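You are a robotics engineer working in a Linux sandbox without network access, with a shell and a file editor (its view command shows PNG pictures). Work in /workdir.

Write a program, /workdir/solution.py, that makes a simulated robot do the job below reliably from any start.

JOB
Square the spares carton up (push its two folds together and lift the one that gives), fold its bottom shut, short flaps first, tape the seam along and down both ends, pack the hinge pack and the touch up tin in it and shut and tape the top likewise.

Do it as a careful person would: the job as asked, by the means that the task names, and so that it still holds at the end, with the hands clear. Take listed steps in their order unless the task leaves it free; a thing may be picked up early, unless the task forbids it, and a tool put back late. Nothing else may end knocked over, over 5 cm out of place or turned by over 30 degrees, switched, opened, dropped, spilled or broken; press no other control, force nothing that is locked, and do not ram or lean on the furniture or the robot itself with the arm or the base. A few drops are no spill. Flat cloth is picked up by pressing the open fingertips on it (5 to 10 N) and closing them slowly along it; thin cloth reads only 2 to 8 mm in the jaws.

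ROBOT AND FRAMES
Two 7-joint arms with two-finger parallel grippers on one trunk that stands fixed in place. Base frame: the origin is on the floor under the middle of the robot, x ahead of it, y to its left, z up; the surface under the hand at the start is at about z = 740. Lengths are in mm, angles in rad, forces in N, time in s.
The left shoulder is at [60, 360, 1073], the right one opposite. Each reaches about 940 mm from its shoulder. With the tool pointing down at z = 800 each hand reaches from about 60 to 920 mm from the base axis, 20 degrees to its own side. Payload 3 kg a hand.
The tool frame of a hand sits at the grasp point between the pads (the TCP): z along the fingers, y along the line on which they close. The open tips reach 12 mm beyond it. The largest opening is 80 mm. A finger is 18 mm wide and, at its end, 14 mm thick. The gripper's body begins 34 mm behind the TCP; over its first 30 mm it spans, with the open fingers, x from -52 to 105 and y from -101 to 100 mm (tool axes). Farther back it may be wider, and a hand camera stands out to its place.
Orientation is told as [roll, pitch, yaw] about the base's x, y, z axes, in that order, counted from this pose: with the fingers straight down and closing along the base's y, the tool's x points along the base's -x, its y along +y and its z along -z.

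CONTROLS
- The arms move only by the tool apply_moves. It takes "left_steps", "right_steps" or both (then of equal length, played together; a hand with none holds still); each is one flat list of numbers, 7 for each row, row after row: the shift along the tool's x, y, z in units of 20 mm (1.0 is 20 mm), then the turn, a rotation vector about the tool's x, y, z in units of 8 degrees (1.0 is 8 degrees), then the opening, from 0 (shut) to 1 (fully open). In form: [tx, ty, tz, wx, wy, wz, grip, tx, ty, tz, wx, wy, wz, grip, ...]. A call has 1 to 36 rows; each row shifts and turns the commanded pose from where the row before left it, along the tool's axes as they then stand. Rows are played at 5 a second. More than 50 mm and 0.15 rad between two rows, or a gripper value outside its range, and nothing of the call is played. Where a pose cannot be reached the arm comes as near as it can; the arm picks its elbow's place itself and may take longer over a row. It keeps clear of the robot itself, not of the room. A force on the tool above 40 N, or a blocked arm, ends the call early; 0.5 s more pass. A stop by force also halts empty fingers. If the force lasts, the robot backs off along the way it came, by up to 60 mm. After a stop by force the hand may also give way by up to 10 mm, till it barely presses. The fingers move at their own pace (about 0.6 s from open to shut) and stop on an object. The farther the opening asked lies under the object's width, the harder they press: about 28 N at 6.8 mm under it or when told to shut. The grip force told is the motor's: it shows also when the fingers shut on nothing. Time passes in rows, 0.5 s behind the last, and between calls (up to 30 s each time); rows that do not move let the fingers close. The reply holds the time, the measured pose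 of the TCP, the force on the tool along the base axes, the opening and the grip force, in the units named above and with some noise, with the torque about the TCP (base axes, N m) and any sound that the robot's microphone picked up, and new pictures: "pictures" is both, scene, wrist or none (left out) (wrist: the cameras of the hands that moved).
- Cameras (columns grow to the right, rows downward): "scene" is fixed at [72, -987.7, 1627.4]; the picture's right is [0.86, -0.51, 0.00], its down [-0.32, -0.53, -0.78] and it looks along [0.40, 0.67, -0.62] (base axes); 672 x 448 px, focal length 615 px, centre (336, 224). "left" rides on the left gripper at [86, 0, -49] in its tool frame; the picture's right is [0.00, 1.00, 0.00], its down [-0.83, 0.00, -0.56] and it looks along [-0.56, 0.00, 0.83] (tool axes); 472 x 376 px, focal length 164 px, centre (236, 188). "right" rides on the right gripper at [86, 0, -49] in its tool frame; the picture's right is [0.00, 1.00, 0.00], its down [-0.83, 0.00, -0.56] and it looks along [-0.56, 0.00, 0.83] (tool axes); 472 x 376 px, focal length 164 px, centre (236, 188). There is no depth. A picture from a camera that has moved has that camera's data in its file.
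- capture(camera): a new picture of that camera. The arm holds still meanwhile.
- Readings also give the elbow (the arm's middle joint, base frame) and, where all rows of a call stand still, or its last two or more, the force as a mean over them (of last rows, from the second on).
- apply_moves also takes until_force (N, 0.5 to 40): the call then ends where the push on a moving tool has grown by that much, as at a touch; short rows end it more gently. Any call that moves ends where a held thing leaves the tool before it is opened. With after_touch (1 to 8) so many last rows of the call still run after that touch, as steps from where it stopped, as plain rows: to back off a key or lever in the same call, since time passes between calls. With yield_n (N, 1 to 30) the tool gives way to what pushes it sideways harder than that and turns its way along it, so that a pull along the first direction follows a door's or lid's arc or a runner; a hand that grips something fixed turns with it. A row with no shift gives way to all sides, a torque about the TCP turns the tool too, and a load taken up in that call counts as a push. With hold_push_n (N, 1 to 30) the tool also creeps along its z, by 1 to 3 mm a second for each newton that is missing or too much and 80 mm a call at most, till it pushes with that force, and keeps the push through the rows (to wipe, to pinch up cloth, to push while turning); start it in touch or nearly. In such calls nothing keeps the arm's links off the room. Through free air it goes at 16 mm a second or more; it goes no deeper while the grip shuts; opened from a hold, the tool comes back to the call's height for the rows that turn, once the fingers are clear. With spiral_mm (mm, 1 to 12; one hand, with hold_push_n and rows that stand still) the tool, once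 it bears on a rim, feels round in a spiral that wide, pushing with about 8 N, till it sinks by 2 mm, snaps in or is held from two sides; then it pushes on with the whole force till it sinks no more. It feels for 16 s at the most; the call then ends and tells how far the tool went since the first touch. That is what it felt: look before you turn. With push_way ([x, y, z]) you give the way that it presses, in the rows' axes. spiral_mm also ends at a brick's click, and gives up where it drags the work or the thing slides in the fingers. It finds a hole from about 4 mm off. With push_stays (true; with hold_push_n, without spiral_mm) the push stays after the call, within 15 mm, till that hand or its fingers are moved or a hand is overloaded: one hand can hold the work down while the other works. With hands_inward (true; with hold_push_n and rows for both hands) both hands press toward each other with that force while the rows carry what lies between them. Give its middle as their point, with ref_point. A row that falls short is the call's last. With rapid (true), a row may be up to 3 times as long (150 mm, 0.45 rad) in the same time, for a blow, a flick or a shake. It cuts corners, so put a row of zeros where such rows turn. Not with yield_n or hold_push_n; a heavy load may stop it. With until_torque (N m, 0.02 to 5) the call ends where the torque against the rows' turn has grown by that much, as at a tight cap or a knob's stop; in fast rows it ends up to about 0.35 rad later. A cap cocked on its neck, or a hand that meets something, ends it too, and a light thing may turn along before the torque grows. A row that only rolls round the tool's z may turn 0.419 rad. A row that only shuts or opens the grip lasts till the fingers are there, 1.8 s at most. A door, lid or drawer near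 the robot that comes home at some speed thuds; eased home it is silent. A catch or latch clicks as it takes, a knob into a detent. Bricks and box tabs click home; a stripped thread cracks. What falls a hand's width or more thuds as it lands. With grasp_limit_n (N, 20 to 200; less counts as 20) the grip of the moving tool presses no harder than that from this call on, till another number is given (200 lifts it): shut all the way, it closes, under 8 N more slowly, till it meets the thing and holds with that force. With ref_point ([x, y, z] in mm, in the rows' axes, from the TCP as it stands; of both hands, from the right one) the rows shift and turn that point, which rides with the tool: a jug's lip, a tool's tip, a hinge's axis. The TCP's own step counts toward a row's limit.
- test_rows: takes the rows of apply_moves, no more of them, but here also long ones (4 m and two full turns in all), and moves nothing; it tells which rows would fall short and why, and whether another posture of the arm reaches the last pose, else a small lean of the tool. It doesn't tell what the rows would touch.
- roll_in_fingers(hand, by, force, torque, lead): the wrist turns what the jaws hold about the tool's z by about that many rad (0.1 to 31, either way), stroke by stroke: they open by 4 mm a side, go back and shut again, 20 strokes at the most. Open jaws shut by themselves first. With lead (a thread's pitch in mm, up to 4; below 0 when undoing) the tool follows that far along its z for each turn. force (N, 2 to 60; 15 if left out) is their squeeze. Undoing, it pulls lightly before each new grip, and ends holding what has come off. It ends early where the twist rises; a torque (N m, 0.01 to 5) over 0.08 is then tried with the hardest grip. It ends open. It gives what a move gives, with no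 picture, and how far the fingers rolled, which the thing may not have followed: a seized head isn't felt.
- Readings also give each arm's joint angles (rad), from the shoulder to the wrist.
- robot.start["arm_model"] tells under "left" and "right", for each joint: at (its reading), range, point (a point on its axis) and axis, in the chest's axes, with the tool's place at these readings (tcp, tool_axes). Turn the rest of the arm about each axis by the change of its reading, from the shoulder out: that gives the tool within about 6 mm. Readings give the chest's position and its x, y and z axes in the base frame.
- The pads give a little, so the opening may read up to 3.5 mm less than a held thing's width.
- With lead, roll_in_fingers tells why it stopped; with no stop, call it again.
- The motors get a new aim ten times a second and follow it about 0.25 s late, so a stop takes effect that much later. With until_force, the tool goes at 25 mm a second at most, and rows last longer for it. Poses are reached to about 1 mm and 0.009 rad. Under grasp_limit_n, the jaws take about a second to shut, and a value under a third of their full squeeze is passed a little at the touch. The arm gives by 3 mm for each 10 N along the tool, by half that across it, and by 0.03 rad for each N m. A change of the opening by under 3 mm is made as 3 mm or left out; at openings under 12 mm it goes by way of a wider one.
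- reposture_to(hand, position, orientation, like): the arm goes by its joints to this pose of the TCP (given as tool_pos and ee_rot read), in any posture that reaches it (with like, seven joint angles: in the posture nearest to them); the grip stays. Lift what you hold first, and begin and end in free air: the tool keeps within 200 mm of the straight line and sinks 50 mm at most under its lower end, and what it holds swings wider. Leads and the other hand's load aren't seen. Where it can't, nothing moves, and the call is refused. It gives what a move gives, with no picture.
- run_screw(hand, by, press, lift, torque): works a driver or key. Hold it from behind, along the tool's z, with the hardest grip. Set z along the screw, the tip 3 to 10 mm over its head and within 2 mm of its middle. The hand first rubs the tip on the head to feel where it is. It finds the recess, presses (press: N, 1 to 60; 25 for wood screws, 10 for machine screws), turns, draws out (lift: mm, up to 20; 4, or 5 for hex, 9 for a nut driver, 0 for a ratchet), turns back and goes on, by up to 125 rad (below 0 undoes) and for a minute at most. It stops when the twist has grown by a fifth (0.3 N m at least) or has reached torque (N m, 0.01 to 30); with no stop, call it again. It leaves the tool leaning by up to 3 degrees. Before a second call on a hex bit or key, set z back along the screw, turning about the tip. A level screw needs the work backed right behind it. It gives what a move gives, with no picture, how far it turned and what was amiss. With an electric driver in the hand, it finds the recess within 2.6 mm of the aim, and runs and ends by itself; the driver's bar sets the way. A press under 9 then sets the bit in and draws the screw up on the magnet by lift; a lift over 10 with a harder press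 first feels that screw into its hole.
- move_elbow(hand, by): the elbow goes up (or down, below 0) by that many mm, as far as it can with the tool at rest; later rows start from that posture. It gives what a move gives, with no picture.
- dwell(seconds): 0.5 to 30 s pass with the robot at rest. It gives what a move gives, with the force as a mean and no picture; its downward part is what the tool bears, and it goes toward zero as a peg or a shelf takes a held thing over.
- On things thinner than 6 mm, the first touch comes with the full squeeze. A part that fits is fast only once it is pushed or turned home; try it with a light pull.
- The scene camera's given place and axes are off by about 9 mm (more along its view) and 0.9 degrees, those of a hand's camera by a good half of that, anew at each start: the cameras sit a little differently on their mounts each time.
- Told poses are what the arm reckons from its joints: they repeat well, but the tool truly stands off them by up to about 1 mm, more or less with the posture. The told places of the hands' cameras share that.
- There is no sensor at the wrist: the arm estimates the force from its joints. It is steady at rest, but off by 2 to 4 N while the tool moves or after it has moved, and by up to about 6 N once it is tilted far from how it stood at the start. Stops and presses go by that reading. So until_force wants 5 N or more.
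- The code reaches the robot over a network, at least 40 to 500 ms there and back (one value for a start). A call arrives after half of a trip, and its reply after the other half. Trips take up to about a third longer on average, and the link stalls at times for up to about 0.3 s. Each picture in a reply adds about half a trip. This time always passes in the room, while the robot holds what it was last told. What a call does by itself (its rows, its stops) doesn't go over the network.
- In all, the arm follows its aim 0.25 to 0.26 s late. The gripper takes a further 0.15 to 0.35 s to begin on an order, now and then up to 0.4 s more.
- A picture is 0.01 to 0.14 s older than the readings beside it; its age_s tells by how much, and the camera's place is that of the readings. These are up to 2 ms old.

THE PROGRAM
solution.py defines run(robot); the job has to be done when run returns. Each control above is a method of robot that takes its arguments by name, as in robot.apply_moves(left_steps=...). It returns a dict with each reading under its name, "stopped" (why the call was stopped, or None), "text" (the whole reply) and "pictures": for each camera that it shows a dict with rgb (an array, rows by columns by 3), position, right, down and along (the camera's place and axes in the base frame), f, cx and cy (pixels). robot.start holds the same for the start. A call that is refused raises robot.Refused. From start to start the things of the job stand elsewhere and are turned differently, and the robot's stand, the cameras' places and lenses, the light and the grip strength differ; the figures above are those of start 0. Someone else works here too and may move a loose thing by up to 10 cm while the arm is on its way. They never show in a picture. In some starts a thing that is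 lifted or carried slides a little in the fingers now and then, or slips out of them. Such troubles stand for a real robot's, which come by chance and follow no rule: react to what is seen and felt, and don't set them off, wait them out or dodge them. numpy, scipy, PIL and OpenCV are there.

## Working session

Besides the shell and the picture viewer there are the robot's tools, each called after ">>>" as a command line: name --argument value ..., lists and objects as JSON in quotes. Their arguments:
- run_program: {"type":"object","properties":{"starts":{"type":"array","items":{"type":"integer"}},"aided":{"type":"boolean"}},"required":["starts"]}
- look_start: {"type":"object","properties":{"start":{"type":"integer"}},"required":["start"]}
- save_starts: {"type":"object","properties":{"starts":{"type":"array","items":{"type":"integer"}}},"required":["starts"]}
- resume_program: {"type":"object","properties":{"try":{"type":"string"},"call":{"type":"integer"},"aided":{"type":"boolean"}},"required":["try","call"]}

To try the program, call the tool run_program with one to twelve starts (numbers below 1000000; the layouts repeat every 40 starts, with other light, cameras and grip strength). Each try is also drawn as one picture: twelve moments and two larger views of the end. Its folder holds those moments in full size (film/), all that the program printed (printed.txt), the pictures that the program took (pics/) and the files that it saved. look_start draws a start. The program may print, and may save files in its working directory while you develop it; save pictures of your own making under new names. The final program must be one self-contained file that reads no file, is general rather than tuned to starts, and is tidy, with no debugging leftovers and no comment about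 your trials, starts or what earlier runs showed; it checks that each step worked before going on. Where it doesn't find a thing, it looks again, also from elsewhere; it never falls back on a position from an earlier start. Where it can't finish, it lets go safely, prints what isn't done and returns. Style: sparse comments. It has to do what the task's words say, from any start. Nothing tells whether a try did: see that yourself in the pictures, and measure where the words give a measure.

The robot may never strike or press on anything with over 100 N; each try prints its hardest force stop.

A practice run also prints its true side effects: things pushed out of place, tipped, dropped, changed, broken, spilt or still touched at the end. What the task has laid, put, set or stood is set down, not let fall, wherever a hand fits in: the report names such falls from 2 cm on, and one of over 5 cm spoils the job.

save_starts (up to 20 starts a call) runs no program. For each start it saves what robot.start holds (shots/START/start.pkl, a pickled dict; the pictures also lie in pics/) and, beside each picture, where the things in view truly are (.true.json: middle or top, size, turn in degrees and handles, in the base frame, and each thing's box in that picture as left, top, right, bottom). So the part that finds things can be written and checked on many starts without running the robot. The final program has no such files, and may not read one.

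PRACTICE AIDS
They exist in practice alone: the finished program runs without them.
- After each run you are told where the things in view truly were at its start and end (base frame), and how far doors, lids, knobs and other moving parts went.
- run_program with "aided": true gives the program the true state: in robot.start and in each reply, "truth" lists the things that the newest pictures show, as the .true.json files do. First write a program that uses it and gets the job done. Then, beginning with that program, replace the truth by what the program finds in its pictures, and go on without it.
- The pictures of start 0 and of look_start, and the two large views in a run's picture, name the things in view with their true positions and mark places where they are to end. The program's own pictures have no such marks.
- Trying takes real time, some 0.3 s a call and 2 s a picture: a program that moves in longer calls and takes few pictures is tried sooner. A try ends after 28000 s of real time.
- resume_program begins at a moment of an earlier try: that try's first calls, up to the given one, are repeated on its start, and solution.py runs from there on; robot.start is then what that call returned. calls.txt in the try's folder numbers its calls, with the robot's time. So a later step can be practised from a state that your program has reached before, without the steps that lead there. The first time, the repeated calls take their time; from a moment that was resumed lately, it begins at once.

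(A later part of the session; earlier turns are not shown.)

```bash
cd /workdir; mkdir -p dev v; cat > dev/truth.py <<'E'
import json,numpy as np
def things(s):
    seen={}
    for c in ['scene','left','right']:
        for t in json.load(open(f'/workdir/shots/{s}/pics/000_{c}.true.json'))['things']:
            seen.setdefault(t['name'],t)
    return seen
E
python3 -c "
import sys; sys.path.insert(0,'dev')
from truth import *
for s in range(40):
    T=things(s)
    i=T.get('spares carton inside'); g=T.get('blue tape gun'); h=T.get('hinge pack'); n=T.get('touch up tin'); b=T.get('spares carton back wall')
    y=np.radians(i['yaw']); c=np.array(b['centre'][:2])-70*np.array([np.cos(y),np.sin(y)])
    print(s,'flatc',c.round(),i['yaw'],i['size'],'gun',g and (g['centre'][:2],g['yaw']),'h',h and (h['centre'],h['yaw']),'tin',n and n['centre'][:2])
import pickle
d=pickle.load(open('shots/0/start.pkl','rb'))
print({k:v for k,v in d.items() if k not in('pictures','text')})
"
python3 -c "
from PIL import Image
W=Image.new('RGB',(672*3,448*3))
for i,s in enumerate([1,3,7,11,16,10,19,22,25]):
    W.paste(Image.open(f'shots/{s}/pics/000_scene.png'),(672*(i%3),448*(i//3)))
W.save('v/a.png')
"; pip list 2>/dev/null
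```

```text
0 flatc [ 692. -275.] -100.0 [188.0, 128.0] gun ([699.0, -536.0], -9.0) h ([542.0, 132.0, 760.0], 125.0) tin [648.0, 19.0]
1 flatc [653. -91.] -89.0 [188.0, 128.0] gun None h ([796.0, 145.0, 760.0], 98.0) tin [677.0, 226.0]
2 flatc [640. -80.] -95.0 [188.0, 128.0] gun ([720.0, -330.0], 15.0) h ([657.0, 223.0, 760.0], -174.0) tin [865.0, 252.0]
3 flatc [ 667. -121.] -125.0 [188.0, 128.0] gun ([739.0, -382.0], 1.0) h ([571.0, 284.0, 760.0], 95.0) tin [755.0, 282.0]
4 flatc [664. -95.] -109.0 [188.0, 128.0] gun None h ([835.0, 118.0, 760.0], -2.0) tin [831.0, 266.0]
5 flatc [ 621. -221.] -123.0 [188.0, 128.0] gun None h ([585.0, 74.0, 760.0], 128.0) tin [775.0, 103.0]
6 flatc [667. -25.] -95.0 [188.0, 128.0] gun ([711.0, -331.0], -5.0) h ([704.0, 212.0, 760.0], -70.0) tin [844.0, 286.0]
7 flatc [ 686. -165.] -39.0 [188.0, 128.0] gun ([708.0, -473.0], 36.0) h ([697.0, 140.0, 760.0], -84.0) tin [524.0, 161.0]
8 flatc [ 612. -122.] -76.0 [188.0, 128.0] gun ([655.0, -437.0], 9.0) h ([612.0, 112.0, 760.0], 103.0) tin [763.0, 53.0]
9 flatc [ 726. -162.] -80.0 [188.0, 128.0] gun ([748.0, -417.0], 24.0) h ([678.0, 72.0, 760.0], 81.0) tin [588.0, 174.0]
10 flatc [ 727. -215.] -112.0 [188.0, 128.0] gun None h ([672.0, 24.0, 760.0], 120.0) tin [806.0, 73.0]
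11 flatc [ 643. -187.] -43.0 [188.0, 128.0] gun ([672.0, -491.0], 18.0) h ([677.0, 12.0, 760.0], -94.0) tin [699.0, 124.0]
12 flatc [719. -51.] -74.0 [188.0, 128.0] gun ([685.0, -446.0], 25.0) h ([552.0, 205.0, 760.0], -53.0) tin [678.0, 185.0]
13 flatc [ 678. -139.] -122.0 [188.0, 128.0] gun None h ([657.0, 220.0, 760.0], 41.0) tin [724.0, 112.0]
14 flatc [ 660. -226.] -58.0 [188.0, 128.0] gun None h ([579.0, 133.0, 760.0], -162.0) tin [727.0, 44.0]
15 flatc [ 700. -230.] -90.0 [188.0, 128.0] gun ([709.0, -546.0], 10.0) h ([864.0, -17.0, 760.0], -100.0) tin [692.0, 83.0]
16 flatc [697. -11.] 175.0 [188.0, 128.0] gun ([757.0, -392.0], 25.0) h ([729.0, 234.0, 760.0], 157.0) tin [827.0, 143.0]
17 flatc [ 717. -231.] -117.0 [188.0, 128.0] gun None h ([838.0, 65.0, 760.0], 23.0) tin [819.0, 204.0]
18 flatc [ 664. -129.] 27.0 [188.0, 128.0] gun ([678.0, -415.0], 7.0) h ([551.0, 69.0, 760.0], 11.0) tin [707.0, 123.0]
19 flatc [ 594. -155.] -63.0 [188.0, 128.0] gun None h ([641.0, 195.0, 760.0], -57.0) tin [797.0, 85.0]
20 flatc [ 618. -210.] -123.0 [188.0, 128.0] gun None h ([584.0, 80.0, 760.0], 14.0) tin [716.0, 128.0]
21 flatc [735.  72.] -100.0 [188.0, 128.0] gun ([641.0, -294.0], 10.0) h ([548.0, 226.0, 760.0], -129.0) tin [560.0, 57.0]
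22 flatc [625. -86.] -71.0 [188.0, 128.0] gun ([695.0, -430.0], -1.0) h ([588.0, 150.0, 760.0], -117.0) tin [741.0, 137.0]
23 flatc [708. -37.] -73.0 [188.0, 128.0] gun None h ([770.0, 216.0, 760.0], -101.0) tin [815.0, 341.0]
24 flatc [ 684. -164.] -108.0 [188.0, 128.0] gun ([659.0, -496.0], 10.0) h ([588.0, 167.0, 760.0], -112.0) tin [776.0, 142.0]
25 flatc [ 678. -174.] -95.0 [188.0, 128.0] gun None h ([599.0, 107.0, 760.0], 94.0) tin [712.0, 72.0]
26 flatc [ 595. -163.] -100.0 [188.0, 128.0] gun None h ([536.0, 194.0, 760.0], -163.0) tin [807.0, 166.0]
27 flatc [591. -48.] -82.0 [188.0, 128.0] gun ([694.0, -421.0], 7.0) h ([709.0, 173.0, 760.0], -28.0) tin [813.0, 167.0]
28 flatc [650. -30.] -90.0 [188.0, 128.0] gun ([659.0, -346.0], 10.0) h ([551.0, 187.0, 760.0], -65.0) tin [751.0, 304.0]
29 flatc [ 700. -130.] -90.0 [188.0, 128.0] gun ([709.0, -446.0], 10.0) h ([658.0, 96.0, 760.0], 132.0) tin [598.0, 198.0]
30 flatc [ 601. -186.] -72.0 [188.0, 128.0] gun None h ([742.0, 22.0, 760.0], 31.0) tin [856.0, 69.0]
31 flatc [ 686. -170.] -178.0 [188.0, 128.0] gun ([659.0, -546.0], 10.0) h ([573.0, 92.0, 760.0], -104.0) tin [753.0, 6.0]
32 flatc [660.  69.] -17.0 [188.0, 128.0] gun None h ([629.0, 275.0, 760.0], -81.0) tin [544.0, 361.0]
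33 flatc [ 739. -125.] -89.0 [188.0, 128.0] gun ([674.0, -425.0], 0.0) h ([662.0, 218.0, 760.0], 137.0) tin [796.0, 127.0]
34 flatc [ 594. -175.] -102.0 [188.0, 128.0] gun None h ([658.0, 125.0, 760.0], 26.0) tin [734.0, -4.0]
35 flatc [ 656. -161.] -63.0 [188.0, 128.0] gun ([701.0, -527.0], 8.0) h ([698.0, 113.0, 760.0], 53.0) tin [818.0, 56.0]
36 flatc [650. -30.] -90.0 [188.0, 128.0] gun ([659.0, -346.0], 10.0) h ([604.0, 305.0, 760.0], -20.0) tin [780.0, 295.0]
37 flatc [737. -67.] -80.0 [188.0, 128.0] gun ([676.0, -363.0], 21.0) h ([638.0, 174.0, 760.0], 124.0) tin [835.0, 207.0]
38 flatc [ 738. -155.] -69.0 [188.0, 128.0] gun ([647.0, -467.0], 23.0) h ([592.0, 109.0, 760.0], 12.0) tin [807.0, 110.0]
39 flatc [ 690. -216.] -101.0 [188.0, 128.0] gun None h ([735.0, 199.0, 760.0], -98.0) tin [783.0, 62.0]
{'stopped': None, 'clock': 0.0, 'left_tool_pos': [520.8, 139.9, 1072.7], 'left_ee_rot': [0.0, 0.0, 0.002], 'left_wrist_force': [0.0, 0.0, 0.0], 'left_ft_torque': [0.0, 0.0, 0.0], 'left_gripper_width': 79.9, 'left_grasp_force': 0.1, 'left_joint angles': [0.36, -0.108, 0.084, 2.192, 0.01, 1.059, 0.438], 'left_elbow': [101.9, 337.0, 1396.0], 'right_tool_pos': [497.0, -345.2, 1054.3], 'right_ee_rot': [0.0, 0.0, 0.0], 'right_wrist_force': [0.0, 0.0, 0.0], 'right_ft_torque': [0.0, 0.0, 0.0], 'right_gripper_width': 79.9, 'right_grasp_force': 0.0, 'right_joint angles': [0.026, -0.312, 0.007, 2.454, 0.002, 1.0, 0.031], 'right_elbow': [41.0, -360.1, 1398.8], 'chest position': [0.1, 0.1, 1072.9], 'chest axes': [[1.0, 0.0004, 0.0], [-0.0004, 1.0, 0.0], [0.0, 0.0, 1.0]], 'arm_model': {'left': {'at': [0.35971, -0.10873, 0.08395, 2.19161, 0.01065, 1.05872, 0.43843], 'range': [[-2.86234, 2.86234], [-1.72788, 1.72788], [-2.86234, 2.86234], [0.10472, 3.03687], [-2.86234, 2.86234], [-0.57596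, 3.12414], [-3.64774, 2.07694]], 'point': [[60.0, 360.0, 0.0], [60.0, 360.0, 0.0], [27.9, 372.1, 314.1], [102.0, 336.8, 323.1], [441.3, 176.9, 206.6], [441.3, 176.9, 206.6], [521.0, 139.6, 99.6]], 'axis': [[0.0, 0.0, -1.0], [0.352, 0.936, 0.0], [0.1015, -0.0382, -0.9941], [0.4288, 0.9034, 0.0091], [-0.7892, 0.3697, 0.4904], [0.4241, 0.9056, -0.0002], [0.0004, 0.0, 1.0]], 'slides': [False, False, False, False, False, False, False], 'tcp': [520.9, 139.6, -0.4], 'tool_axes': [[-1.0, -0.0006, 0.0004], [-0.0006, 1.0, 0.0], [-0.0004, 0.0, -1.0]]}, 'right': {'at': [0.02653, -0.31276, 0.00663, 2.45358, 0.00227, 1.0006, 0.03159], 'range': [[-2.86234, 2.86234], [-1.72788, 1.72788], [-2.86234, 2.86234], [0.10472, 3.03687], [-2.86234, 2.86234], [-0.57596, 3.12414], [-3.64774, 2.07694]], 'point': [[60.0, -360.0, 0.0], [60.0, -360.0, 0.0], [-37.2, -362.6, 300.7], [41.3, -359.9, 326.1], [408.9, -348.1, 188.3], [408.9, -348.1, 188.3], [496.8, -345.4, 81.3]], 'axis': [[0.0, 0.0, 1.0], [-0.0265, 0.9996, 0.0], [-0.3076, -0.0081, 0.9515], [-0.0329, 0.9995, -0.0021], [0.8415, 0.0266, -0.5397], [-0.0317, 0.9995, -0.0002], [0.0002, -0.0002, -1.0]], 'slides': [False, False, False, False, False, False, False], 'tcp': [496.9, -345.4, -18.7], 'tool_axes': [[-1.0, 0.0, -0.0002], [0.0, 1.0, -0.0002], [0.0002, -0.0002, -1.0]]}}}
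```

View /workdir/v/a.png

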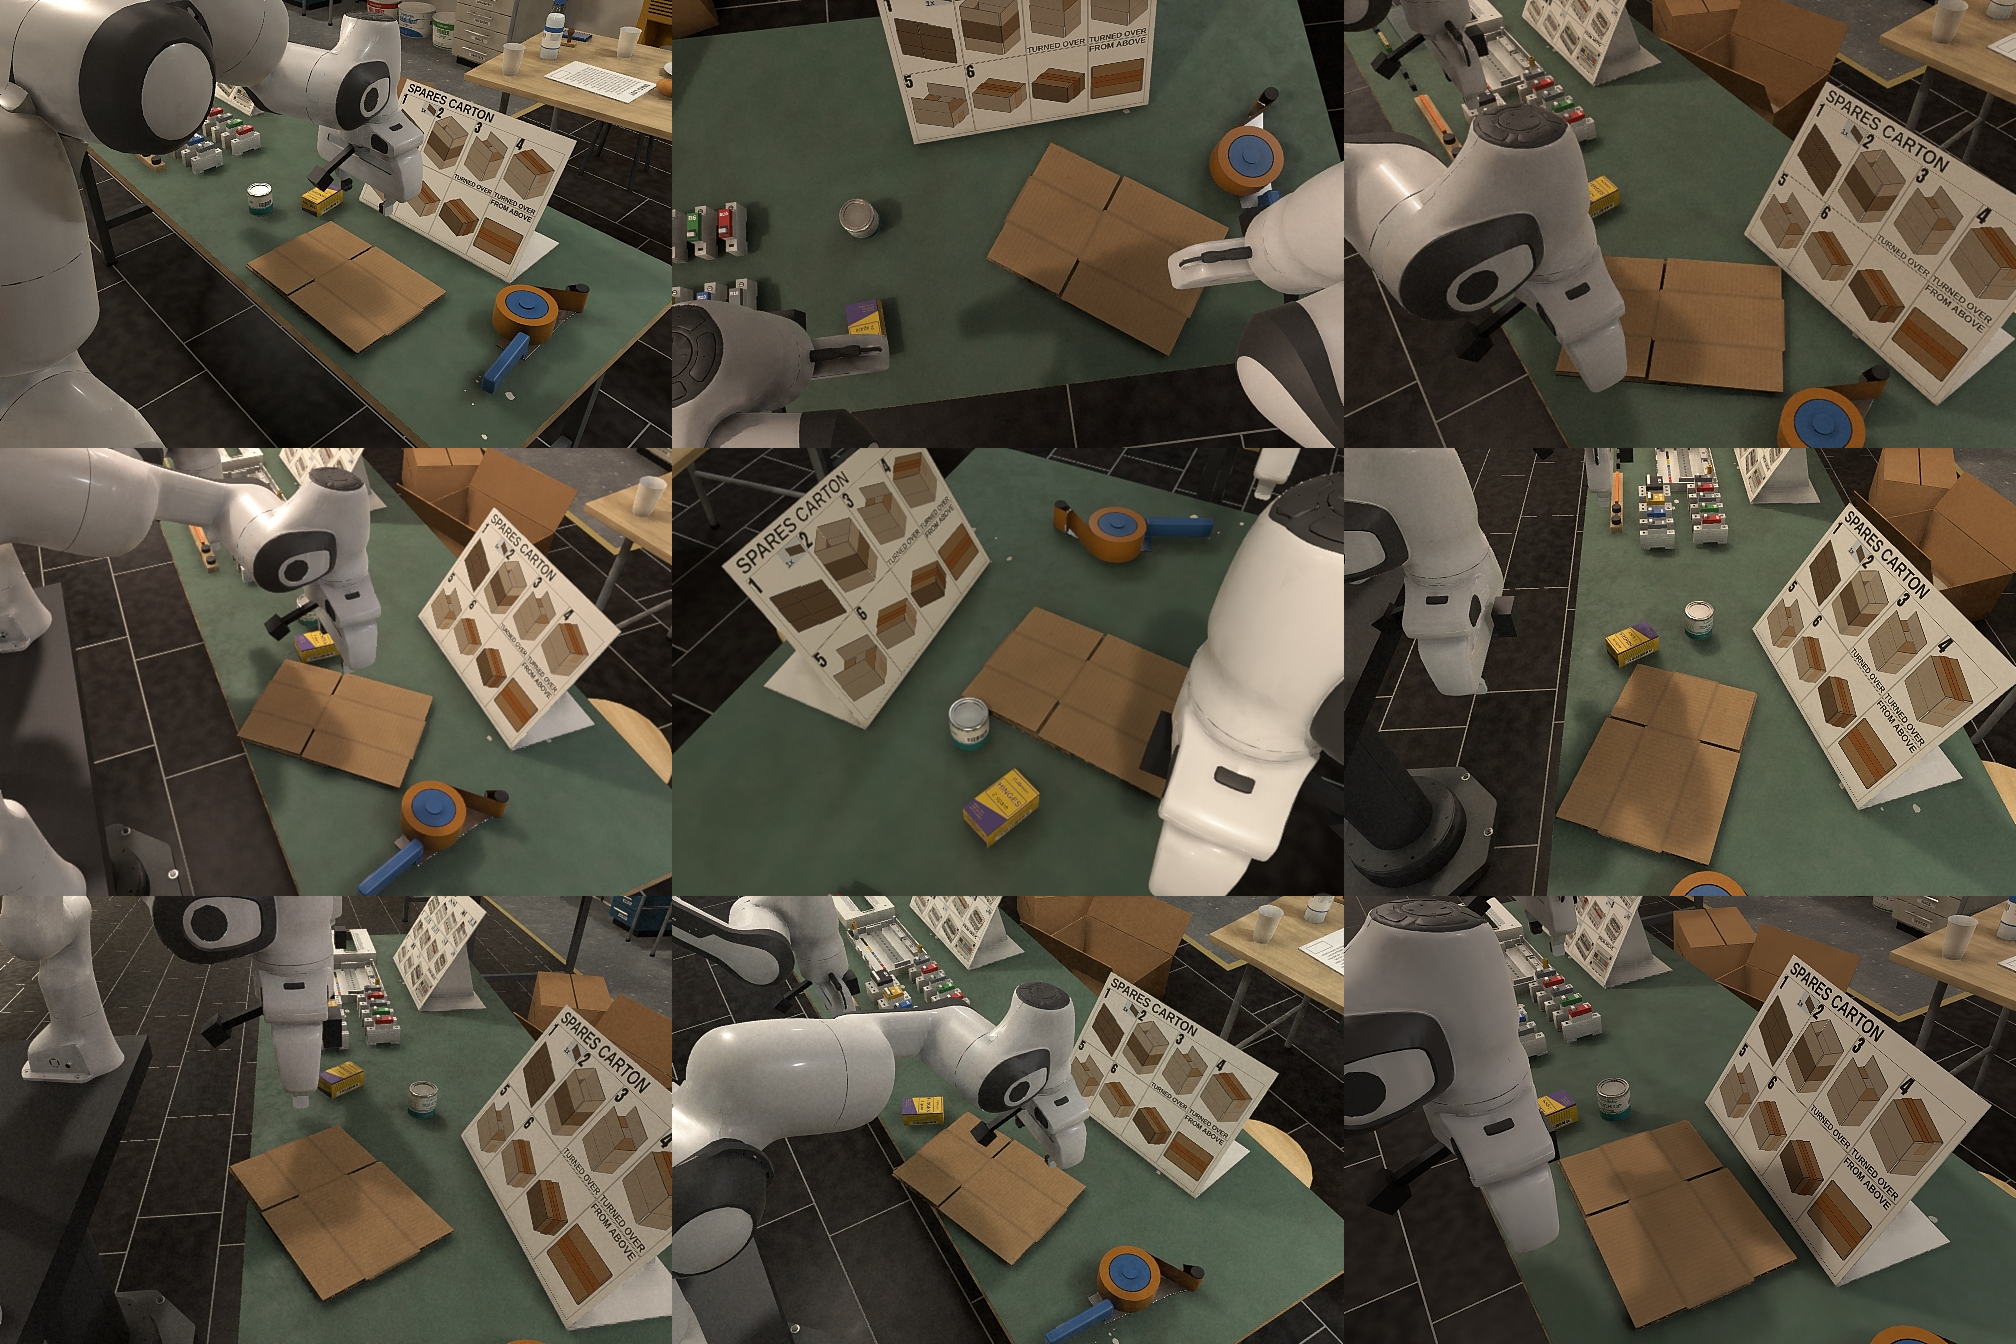

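```bash
cd /workdir; cat > dev/lib0.py <<'E'
import numpy as np, json, pickle
from scipy.spatial.transform import Rotation as Rot
R0=np.diag([-1.,1.,-1.])
def A(*a): return np.array(a,float)
def rot(axis,deg):
    a=np.asarray(axis,float); return Rot.from_rotvec(a/np.linalg.norm(a)*np.radians(deg)).as_matrix()
X,Y,Z=np.eye(3)
class Bot:
    def __init__(s,robot):
        s.r=robot; s.last=robot.start; s.g={h:s.last[h+'_gripper_width']/80 for h in('left','right')}
        for h in s.g:
            if s.last[h+'_grasp_force']>5: s.g[h]=0.
    def pose(s,h):
        return np.array(s.last[h+'_tool_pos']),Rot.from_euler('xyz',s.last[h+'_ee_rot']).as_matrix()@R0
    def F(s,h): return np.array(s.last[h+'_wrist_force'])
    def go(s,left=None,right=None,step=40,turn=.13,**kw):
        W={h:(w if isinstance(w,list) else [w]) for h,w in(('left',left),('right',right)) if w is not None}
        cur={h:s.pose(h) for h in W}; rows={h:[] for h in W}
        for i in range(len(next(iter(W.values())))):
            n=1
            for h in W:
                p,R=W[h][i][:2]
                n=max(n,int(np.ceil(np.linalg.norm(p-cur[h][0])/step)),int(np.ceil(Rot.from_matrix(cur[h][1].T@R).magnitude()/turn)))
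            for h in W:
                p,R=W[h][i][:2]
                if len(W[h][i])>2: s.g[h]=W[h][i][2]
                p0,Ra=cur[h]; w=Rot.from_matrix(Ra.T@R).as_rotvec()/n
                for k in range(n):
                    Rk=Ra@Rot.from_rotvec(w*k).as_matrix()
                    rows[h].append([*(Rk.T@(p-p0)/n/20),*(np.degrees(w)/8),min(1,max(0,s.g[h]))])
                cur[h]=(p,R)
        N=len(next(iter(rows.values())))
        pics=kw.pop('pictures',None)
        for i in range(0,N,36):
            a={h+'_steps':[float(x) for r in rows[h][i:i+36] for x in r] for h in rows}
            if pics and i+36>=N: a['pictures']=pics
            s.last=s.r.apply_moves(**a,**kw)
            if s.last['stopped']: print('STOP',s.last['stopped']); break
        return s.last
E
cat dev/lib0.py > solution.py; cat >> solution.py <<'E'
def run(robot):
    b=Bot(robot)
    print(robot.start['text']); print([m for m in dir(robot) if not m.startswith('_')])
    r=b.go(right=(A(760,-446,930),rot(Y,30)@R0),pictures='wrist'); print(r['text']); print(r.keys())
    for t in r['truth']: print(t)
    r=b.go(right=(A(800,-446,850),rot(Y,15)@R0),pictures='wrist')
    r=b.go(right=(A(860,-446,850),rot(Y,15)@R0),pictures='wrist')
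    r=b.go(right=(A(700,-446,850),rot(Y,15)@R0),pictures='wrist')
    r=b.go(right=(A(820,-446,830),rot(Z,90)@R0),pictures='wrist')
    r=b.go(right=(A(820,-500,830),rot(Z,90)@R0),pictures='wrist')
    r=b.go(right=(A(820,-446,830),rot(Z,0)@R0))
    r=b.go(right=(A(820,-446,830),rot(Z,-90)@R0),pictures='wrist')
    r=b.go(right=(A(700,-300,1000),R0))
    r=b.go(right=(A(700,-130,930),rot(Y,15)@R0),pictures='wrist')
    r=b.go(right=(A(800,-130,960),rot(Y,-25)@R0),pictures='both');print(r['text'])
    r=b.go(right=(A(830,-60,900),rot(Y,-25)@R0),pictures='wrist')
    r=b.go(right=(A(830,-200,900),rot(Y,-25)@R0),pictures='wrist')
E
```

```text
(no output)
```

>>> run_program --starts '[29]' --aided true

```text
start 29: the program ran to its end; ended at 27 s after 13 calls; force stops 0; side effects: none; picture: runs/003_start29/film.png
truly, at the start (base frame, mm): spares carton middle [700.0, -60.0, 742.0], turned -90.0 degrees; hinge pack middle [658.0, 96.0, 760.0], turned 132.0 degrees; spares carton inside top [658.0, -60.0, 813.0], turned -90.0 degrees; touch up tin middle [598.0, 198.0, 769.0], turned 156.0 degrees; spares carton back bottom flap middle [616.0, -200.0, 751.0], turned to 0.0 degrees (shut 90.0, open 0.0); spares carton back wall middle [700.0, -200.0, 751.0], turned to 178.0 degrees (shut 90.0, open 0.0); spares carton front bottom flap middle [616.0, -60.0, 742.0], turned to 0.0 degrees (shut 90.0, open 0.0); spares carton left bottom flap middle [620.0, -30.0, 748.0], turned to 0.0 degrees (shut 90.0, open 0.0); circuit breaker middle [685.0, 425.0, 778.0], turned -90.0 degrees; spares carton back top flap middle [784.0, -200.0, 751.0], turned to 0.0 degrees (shut 90.0, open 0.0); spares carton left wall middle [700.0, -30.0, 748.0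], turned to 2.0 degrees (shut 90.0, open 0.0); blue tape gun middle [709.0, -446.0, 769.0], turned 10.0 degrees; circuit breaker middle [685.0, 475.0, 778.0], turned -90.0 degrees; thumb screw middle [585.0, 510.0, 758.0], turned -90.0 degrees; spares carton front top flap middle [784.0, -60.0, 742.0], turned to 0.0 degrees (shut 90.0, open 0.0); spares carton left top flap middle [780.0, -30.0, 748.0], turned to 0.0 degrees (shut 90.0, open 0.0)
truly, at the end (base frame, mm): spares carton middle [700.0, -60.0, 742.0], turned -90.0 degrees; hinge pack middle [658.0, 96.0, 760.0], turned 132.0 degrees; spares carton inside top [658.0, -60.0, 813.0], turned -90.0 degrees; touch up tin middle [598.0, 198.0, 769.0], turned 156.0 degrees; spares carton back top flap middle [784.0, -200.0, 751.0], turned to 0.0 degrees (shut 90.0, open 0.0); spares carton back wall middle [700.0, -200.0, 751.0], turned to 178.0 degrees (shut 90.0, open 0.0); spares carton front top flap middle [784.0, -60.0, 742.0], turned to 0.0 degrees (shut 90.0, open 0.0); spares carton leaflet middle [1039.0, -140.0, 873.0], turned -90.0 degrees; spares carton left top flap middle [780.0, -30.0, 748.0], turned to 0.0 degrees (shut 90.0, open 0.0); spares carton back bottom flap middle [616.0, -200.0, 751.0], turned to 0.0 degrees (shut 90.0, open 0.0); spares carton left wall middle [700.0, -30.0, 748.0], turned to 2.0 degrees (shut 90.0, open 0.0); blue tape gun middle [709.0, -446.0, 769.0], turned 10.0 degrees; spares carton front bottom flap middle [616.0, -60.0, 742.0], turned to 0.0 degrees (shut 90.0, open 0.0); spares carton left bottom flap middle [620.0, -30.0, 748.0], turned to 0.0 degrees (shut 90.0, open 0.0); circuit breaker middle [685.0, 425.0, 778.0], turned -90.0 degrees; circuit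 breaker middle [685.0, 475.0, 778.0], turned -90.0 degrees
truly, parts that move: spares carton back bottom flap turns from 90 (shut) to 0 (open) degrees: 0 at the start, 0 to 0 on the way, 0 at the end; spares carton back wall turns from 90 (shut) to 0 (open) degrees: 178 at the start, 178 to 178 on the way, 178 at the end; spares carton front bottom flap turns from 90 (shut) to 0 (open) degrees: 0 at the start, 0 to 0 on the way, 0 at the end; spares carton left bottom flap turns from 90 (shut) to 0 (open) degrees: 0 at the start, 0 to 0 on the way, 0 at the end; spares carton back top flap turns from 90 (shut) to 0 (open) degrees: 0 at the start, 0 to 0 on the way, 0 at the end; spares carton left wall turns from 90 (shut) to 0 (open) degrees: 2 at the start, 2 to 2 on the way, 2 at the end; spares carton front top flap turns from 90 (shut) to 0 (open) degrees: 0 at the start, 0 to 0 on the way, 0 at the end; spares carton left top flap turns from 90 (shut) to 0 (open) degrees: 0 at the start, 0 to 0 on the way, 0 at the end
[[811.0, -200.0, 751.0]], 'moves': 'turns', 'axis': [0.0, 1.0, 0.0], 'pivot': [748.0, -200.0, 751.0], 'now': 0.0, 'shut_open': [90.0, 0.0]}
{'name': 'spares carton back wall', 'centre': [700.0, -200.0, 751.0], 'moves': 'turns', 'axis': [-1.0, 0.0, 0.0], 'pivot': [700.0, -300.0, 749.0], 'now': 178.0, 'shut_open': [90.0, 0.0]}
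{'name': 'spares carton right bottom flap', 'centre': [620.0, -230.0, 744.0], 'handles': [[593.0, -207.0, 743.0]], 'moves': 'turns', 'axis': [0.0, 1.0, -0.03], 'pivot': [656.0, -230.0, 744.0], 'now': -0.0, 'shut_open': [90.0, 0.0]}
{'name': 'spares carton back bottom flap', 'centre': [616.0, -200.0, 751.0], 'handles': [[589.0, -232.0, 751.0]], 'moves': 'turns', 'axis': [0.0, -1.0, 0.0], 'pivot': [652.0, -200.0, 751.0], 'now': 0.0, 'shut_open': [90.0, 0.0]}
{'name': 'circuit breaker', 'centre': [685.0, 425.0, 778.0], 'size': [18.0, 82.0, 75.0], 'yaw': -90.0, 'tilt': 0, 'foot_top_z': [740.0, 815.0]}
{'name': 'spares carton left bottom flap', 'centre': [620.0, -30.0, 748.0], 'handles': [[593.0, -52.0, 749.0]], 'moves': 'turns', 'axis': [0.0, -1.0, 0.03], 'pivot': [656.0, -30.0, 748.0], 'now': 0.0, 'shut_open': [90.0, 0.0]}
{'name': 'spares carton front bottom flap', 'centre': [616.0, -60.0, 742.0], 'handles': [[589.0, -27.0, 742.0]], 'moves': 'turns', 'axis': [0.0, 1.0, 0.0], 'pivot': [652.0, -60.0, 742.0], 'now': 0.0, 'shut_open': [90.0, 0.0]}
{'name': 'circuit breaker', 'centre': [685.0, 475.0, 778.0], 'size': [18.0, 82.0, 75.0], 'yaw': -90.0, 'tilt': 0, 'foot_top_z': [740.0, 815.0]}
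{'name': 'spares carton left wall', 'centre': [700.0, -30.0, 748.0], 'moves': 'turns', 'axis': [-1.0, 0.0, 0.0], 'pivot': [700.0, -100.0, 749.0], 'now': 2.0, 'shut_open': [90.0, 0.0]}
clock: 24.3
left_tool_pos: [529.8, 207.1, 1023.5]
left_ee_rot: [0.0, 0.0, 0.0]
left_wrist_force: [0.1, -0.1, 0.4]
left_ft_torque: [0.05, -0.1, -0.05]
left_gripper_width: 80.2
left_grasp_force: 0.0
left_joint angles: [0.23, -0.103, 0.082, 2.32, 0.01, 0.923, 0.307]
left_elbow: [105.9, 342.1, 1396.0]
right_tool_pos: [800.1, -129.9, 960.9]
right_ee_rot: [0.005, -0.438, -0.002]
right_wrist_force: [0.2, 0.5, -0.2]
right_ft_torque: [0.16, -0.06, -0.18]
right_gripper_width: 80.2
right_grasp_force: 0.0
right_joint angles: [0.387, 0.639, -0.089, 1.576, -0.159, 0.517, 0.449]
right_elbow: [298.0, -271.1, 1278.1]
right joints allow a turn about the tool's z of: [2.094, -4.538]
chest position: [-0.2, 0.1, 1072.9]
chest axes: [[1.0, 0.0, 0.0001], [0.0, 1.0, 0.0001], [-0.0001, -0.0001, 1.0]]
```

```bash
cd /workdir; ls -R runs/003_start29; head -c 3500 runs/003_start29/printed.txt; cat runs/003_start29/calls.txt | cut -c1-200
cat > dev/mont.py <<'E'
import sys,glob
from PIL import Image,ImageDraw
# usage: mont.py out cols scale [-r] files...
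out,cols,sc=sys.argv[1],int(sys.argv[2]),float(sys.argv[3]); fs=sys.argv[4:]
rot='-r' in fs; fs=[f for f in fs if f!='-r']
ims=[]
for f in fs:
    im=Image.open(f).convert('RGB')
    if rot and 'scene' not in f and 'film' not in f: im=im.rotate(180)
    im=im.resize((int(im.width*sc),int(im.height*sc)),Image.LANCZOS)
    ImageDraw.Draw(im).text((3,3),f[-34:],fill=(255,255,0)); ims.append(im)
w=max(i.width for i in ims);h=max(i.height for i in ims)
W=Image.new('RGB',(w*cols,h*((len(ims)+cols-1)//cols)))
for k,i in enumerate(ims): W.paste(i,(w*(k%cols),h*(k//cols)))
W.save(out)
E
python3 dev/mont.py v/a.png 3 1.4 -r $(ls runs/003_start29/pics/*right.png | head -9)
```

```text
runs/003_start29:
calls.txt
film
film.png
pics
printed.txt
solution.py

runs/003_start29/film:
00_0s.png
01_0s.png
02_5s.png
03_5s.png
04_11s.png
05_11s.png
06_18s.png
07_18s.png
08_24s.png
09_24s.png
10_27s.png
11_27s.png

runs/003_start29/pics:
000_left.json
000_left.png
000_right.json
000_right.png
000_scene.json
000_scene.png
001_right.json
001_right.png
002_right.json
002_right.png
003_right.json
003_right.png
005_right.json
005_right.png
006_right.json
006_right.png
007_right.json
007_right.png
010_right.json
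010_right.png
013_right.json
013_right.png
014_right.json
014_right.png
014_scene.json
014_scene.png
015_right.json
015_right.png
016_right.json
016_right.png
clock: 0.0
left_tool_pos: [529.8, 207.4, 1023.4]
left_ee_rot: [0.0, 0.0, 0.0]
left_wrist_force: [0.0, 0.0, 0.0]
left_ft_torque: [0.0, 0.0, 0.0]
left_gripper_width: 80.2
left_grasp_force: 0.0
left_joint angles: [0.23, -0.103, 0.082, 2.32, 0.01, 0.923, 0.305]
left_elbow: [105.9, 342.1, 1396.0]
right_tool_pos: [522.9, -224.2, 1012.3]
right_ee_rot: [0.0, 0.0, 0.0]
right_wrist_force: [0.0, 0.0, 0.0]
right_ft_torque: [0.0, 0.0, 0.0]
right_gripper_width: 80.2
right_grasp_force: 0.1
right_joint angles: [0.185, -0.12, 0.098, 2.372, 0.016, 0.89, 0.272]
right_elbow: [101.3, -344.1, 1397.1]
chest position: [-0.1, 0.2, 1072.9]
chest axes: [[1.0, 0.0004, 0.0], [-0.0004, 1.0, 0.0], [0.0, 0.0, 1.0]]
['Refused', 'start']
clock: 2.8
left_tool_pos: [529.8, 207.4, 1023.4]
left_ee_rot: [0.0, 0.0, 0.0]
left_wrist_force: [0.4, -0.6, 0.7]
left_ft_torque: [0.08, -0.02, -0.05]
left_gripper_width: 80.2
left_grasp_force: 0.0
left_joint angles: [0.23, -0.103, 0.082, 2.321, 0.01, 0.923, 0.305]
left_elbow: [105.9, 342.1, 1396.0]
right_tool_pos: [748.5, -435.9, 934.1]
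right_ee_rot: [0.003, 0.497, 0.003]
right_wrist_force: [0.1, 0.9, 0.2]
right_ft_torque: [0.08, -0.01, 0.05]
right_gripper_width: 80.2
right_grasp_force: 0.1
right_joint angles: [-0.075, 1.143, -0.056, 0.565, 0.0, 1.927, -0.115]
right_elbow: [380.1, -389.0, 1128.9]
right hand out of reach, approached as far as the arm can: row 9 (row 9: the arm is stretched; short by 16.0 mm and 0.017 rad)
right joints allow a turn about the tool's z of: [2.269, -3.665]
chest position: [-0.1, 0.2, 1072.9]
chest axes: [[1.0, 0.0, 0.0], [0.0, 1.0, 0.0], [0.0, 0.0, 1.0]]
dict_keys(['stopped', 'text', 'clock', 'left_tool_pos', 'left_ee_rot', 'left_wrist_force', 'left_ft_torque', 'left_gripper_width', 'left_grasp_force', 'left_joint angles', 'left_elbow', 'right_tool_pos', 'right_ee_rot', 'right_wrist_force', 'right_ft_torque', 'right_gripper_width', 'right_grasp_force', 'right_joint angles', 'right_elbow', 'right hand out of reach, approached as far as the arm can', "right joints allow a turn about the tool's z of", 'chest position', 'chest axes', 'truth', 'pictures'])
{'name': 'spares carton', 'centre': [700.0, -60.0, 742.0], 'size': [200.0, 96.0, 4.0], 'yaw': -90.0, 'tilt': 0, 'foot_top_z': [740.0, 743.0]}
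{'name': 'hinge pack', 'centre': [658.0, 96.0, 760.0], 'size': [50.0, 90.0, 40.0], 'yaw': 132.0, 'tilt': 0, 'foot_top_z': [740.0, 780.0]}
{'name': 'spares carton inside', 'top': [658.0, -60.0, 813.0], 'size': [188.0, 128.0], 'yaw': -90.0}
{'name': 'touch up tin', 'centre': [598.0, 198.0, 769.0], 'size': [56.0, 56.0, 58.0], 'yaw': 156.0, 'tilt': 0, 'foot_top_z': [740.0, 798.0]}
{'name': 'blue tape gun', 'centre': [709.0, -446.0, 769.0], 'size': [307.0, 125.0, 58.0], 'yaw': 10.0, 'tilt': 0, 'foot_top_z': [740.0, 798.0], 'handles': [[620.0, -479.0, 769.0]]}
{'name': 'spares carton right top flap', 'centre': [780.0, -230.0, 744.0], 'handles': [[807.0, -230.0, 744.0]], 'moves': 'turns', 'axis': [0.0, -1.0, 0.03], 'pivot': [744.0, -230.0, 744.0], 'now': -0.0, 'shut_open': [90.0, 0.0]}
{'name': 'spares carton right wall', 'centre': [700.0, -230.0, 744.0], 'moves': 'turns', 'axis': [-1.0, 0.0, 0.0], 'pivot': [700.0, -160.0, 743.0], 'now': 2.0, 'shut_open': [90.0, 0.0]}
{'name': 'spares carton back top flap', 'centre': [784.0, -200.0, 751.0], 'handles': [[811.0, -200.0, 751.0]], 'moves': 'turns', 'axis': [0.0, 1.0, 0.0], 'pivot': [748.0, -200.0, 751.0], 'now': 0.0, 'shut_open': [90.0, 0.0]}
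{'name': 'spares carton back wall', 'cen1 2.8 s apply_moves
2 4.3 s apply_moves
3 5.4 s apply_moves
4 7.1 s apply_moves
5 10.3 s apply_moves
6 11.3 s apply_moves
7 14.6 s apply_moves
8 17.7 s apply_moves
9 20.9 s apply_moves
10 22.5 s apply_moves
11 24.3 s apply_moves
12 25.6 s apply_moves
13 27.1 s apply_moves
```

View /workdir/v/a.png

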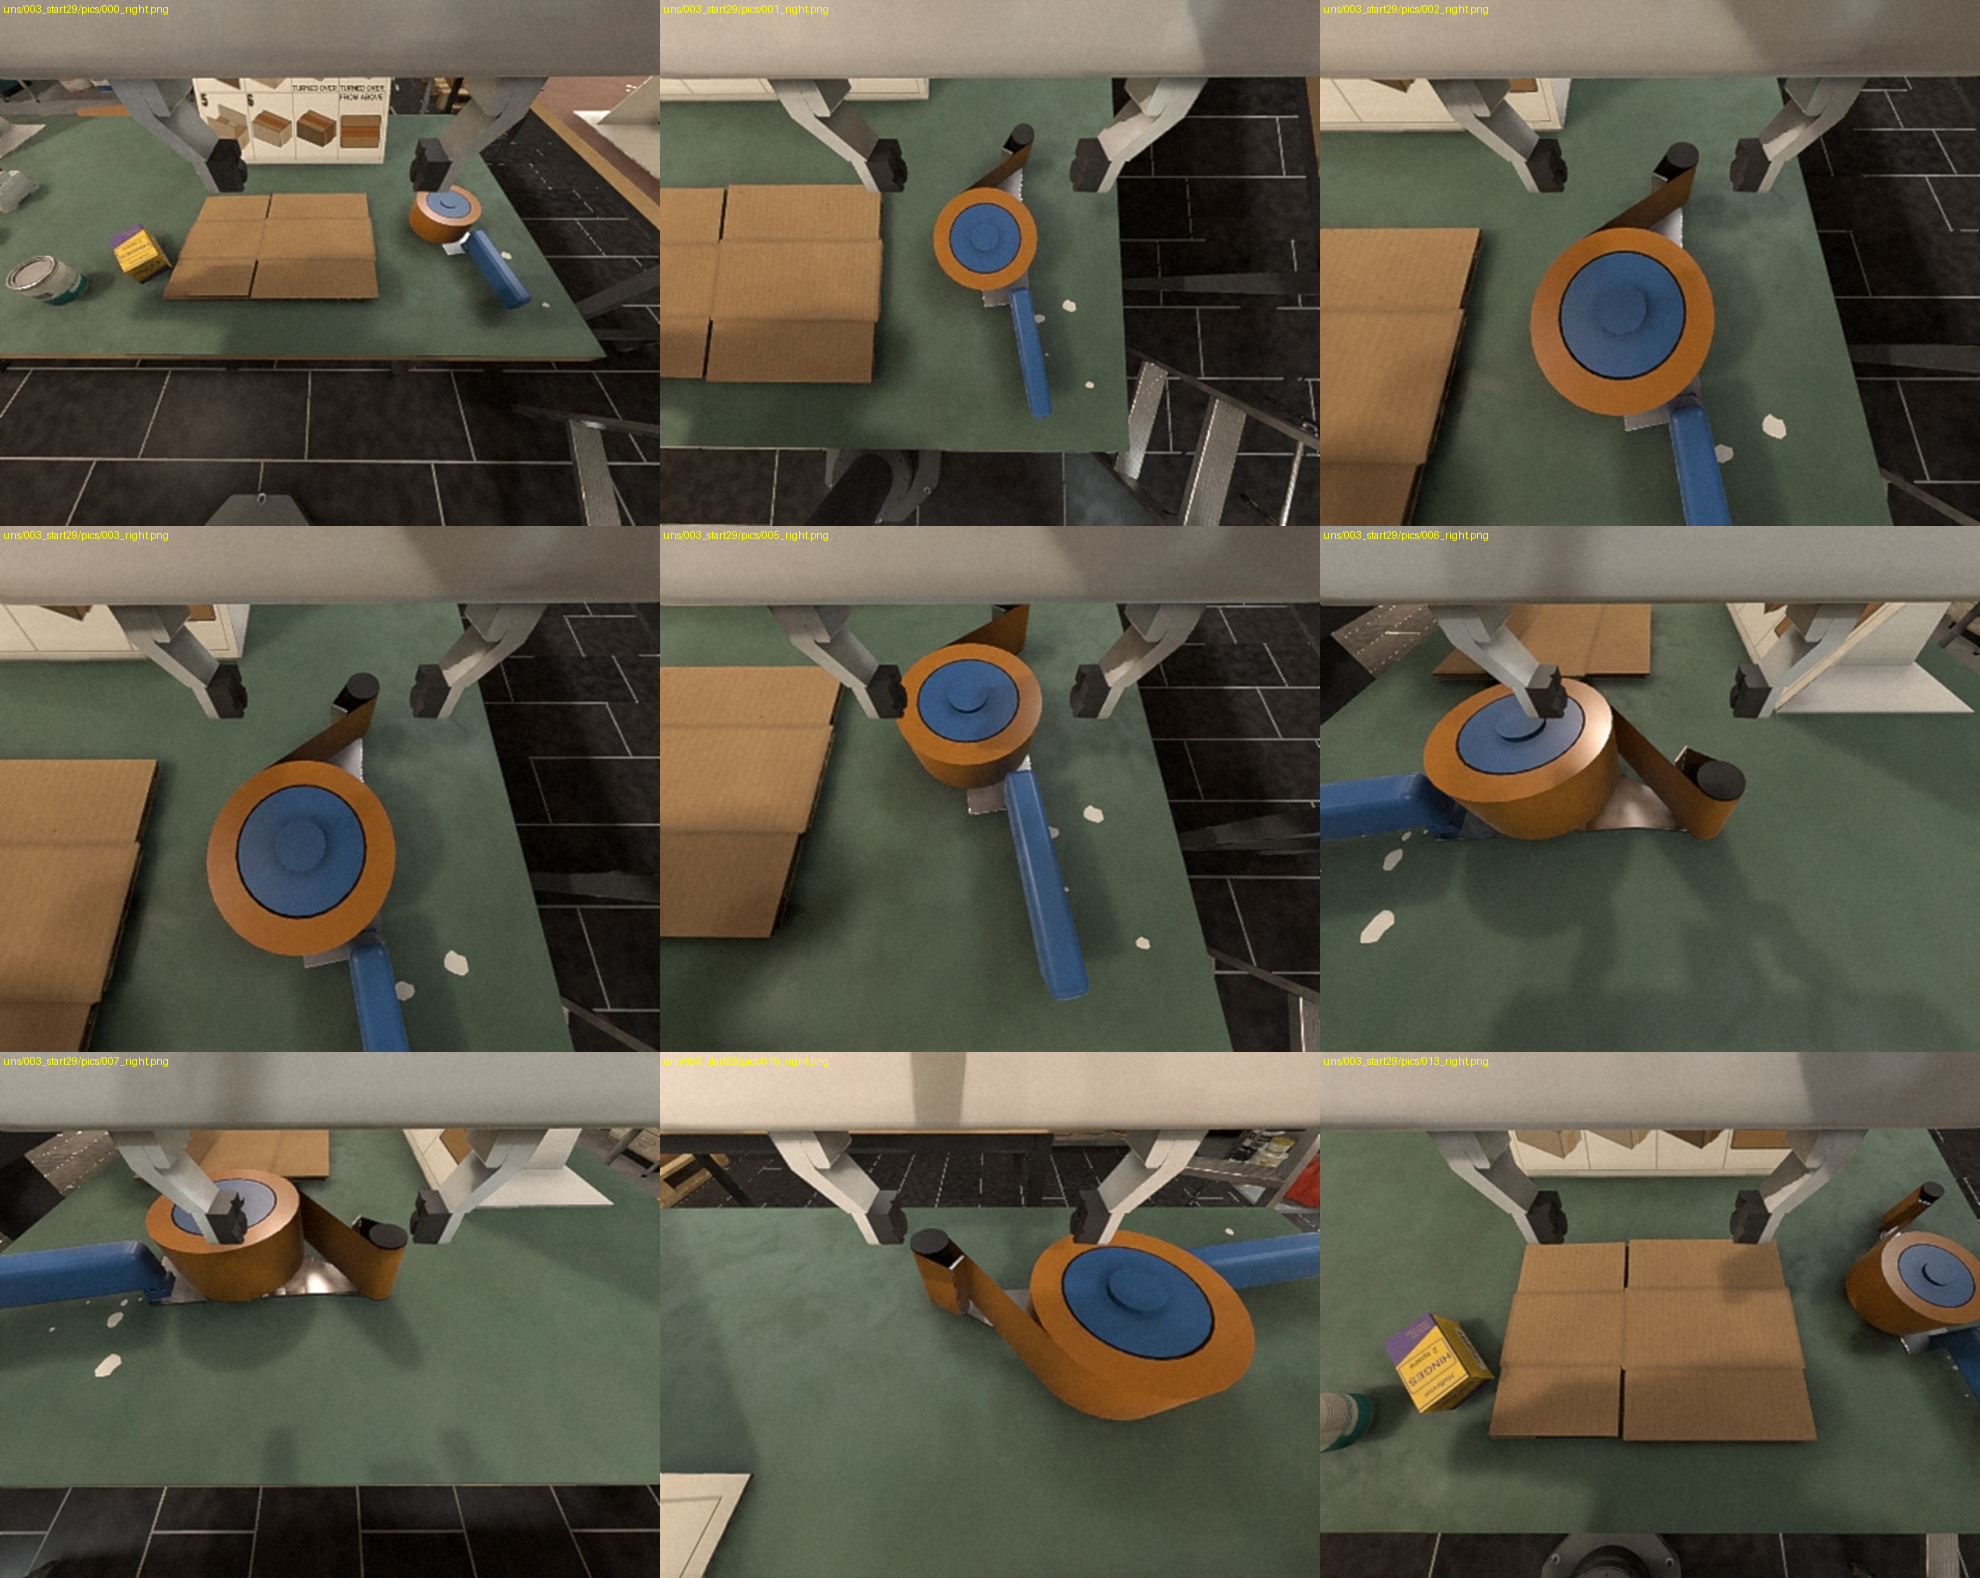

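```bash
cd /workdir; python3 -c "
from PIL import Image
P='runs/003_start29/pics/'
W=Image.new('RGB',(1800,1300))
def c(f,box,sz): return Image.open(P+f).rotate(180).crop(box).resize(sz,Image.BICUBIC)
W.paste(c('010_right.png',(160,110,260,210),(600,600)),(0,0))
W.paste(c('003_right.png',(200,90,300,190),(600,600)),(600,0))
W.paste(c('006_right.png',(220,135,320,235),(600,600)),(1200,0))
W.paste(c('015_right.png',(120,50,472,330),(880,700)),(0,600))
W.paste(Image.open('shots/7/pics/000_scene.png').crop((390,70,672,400)).resize((600,700),Image.BICUBIC),(900,600))
W.save('v/a.png')
"
```

```text
(no output)
```

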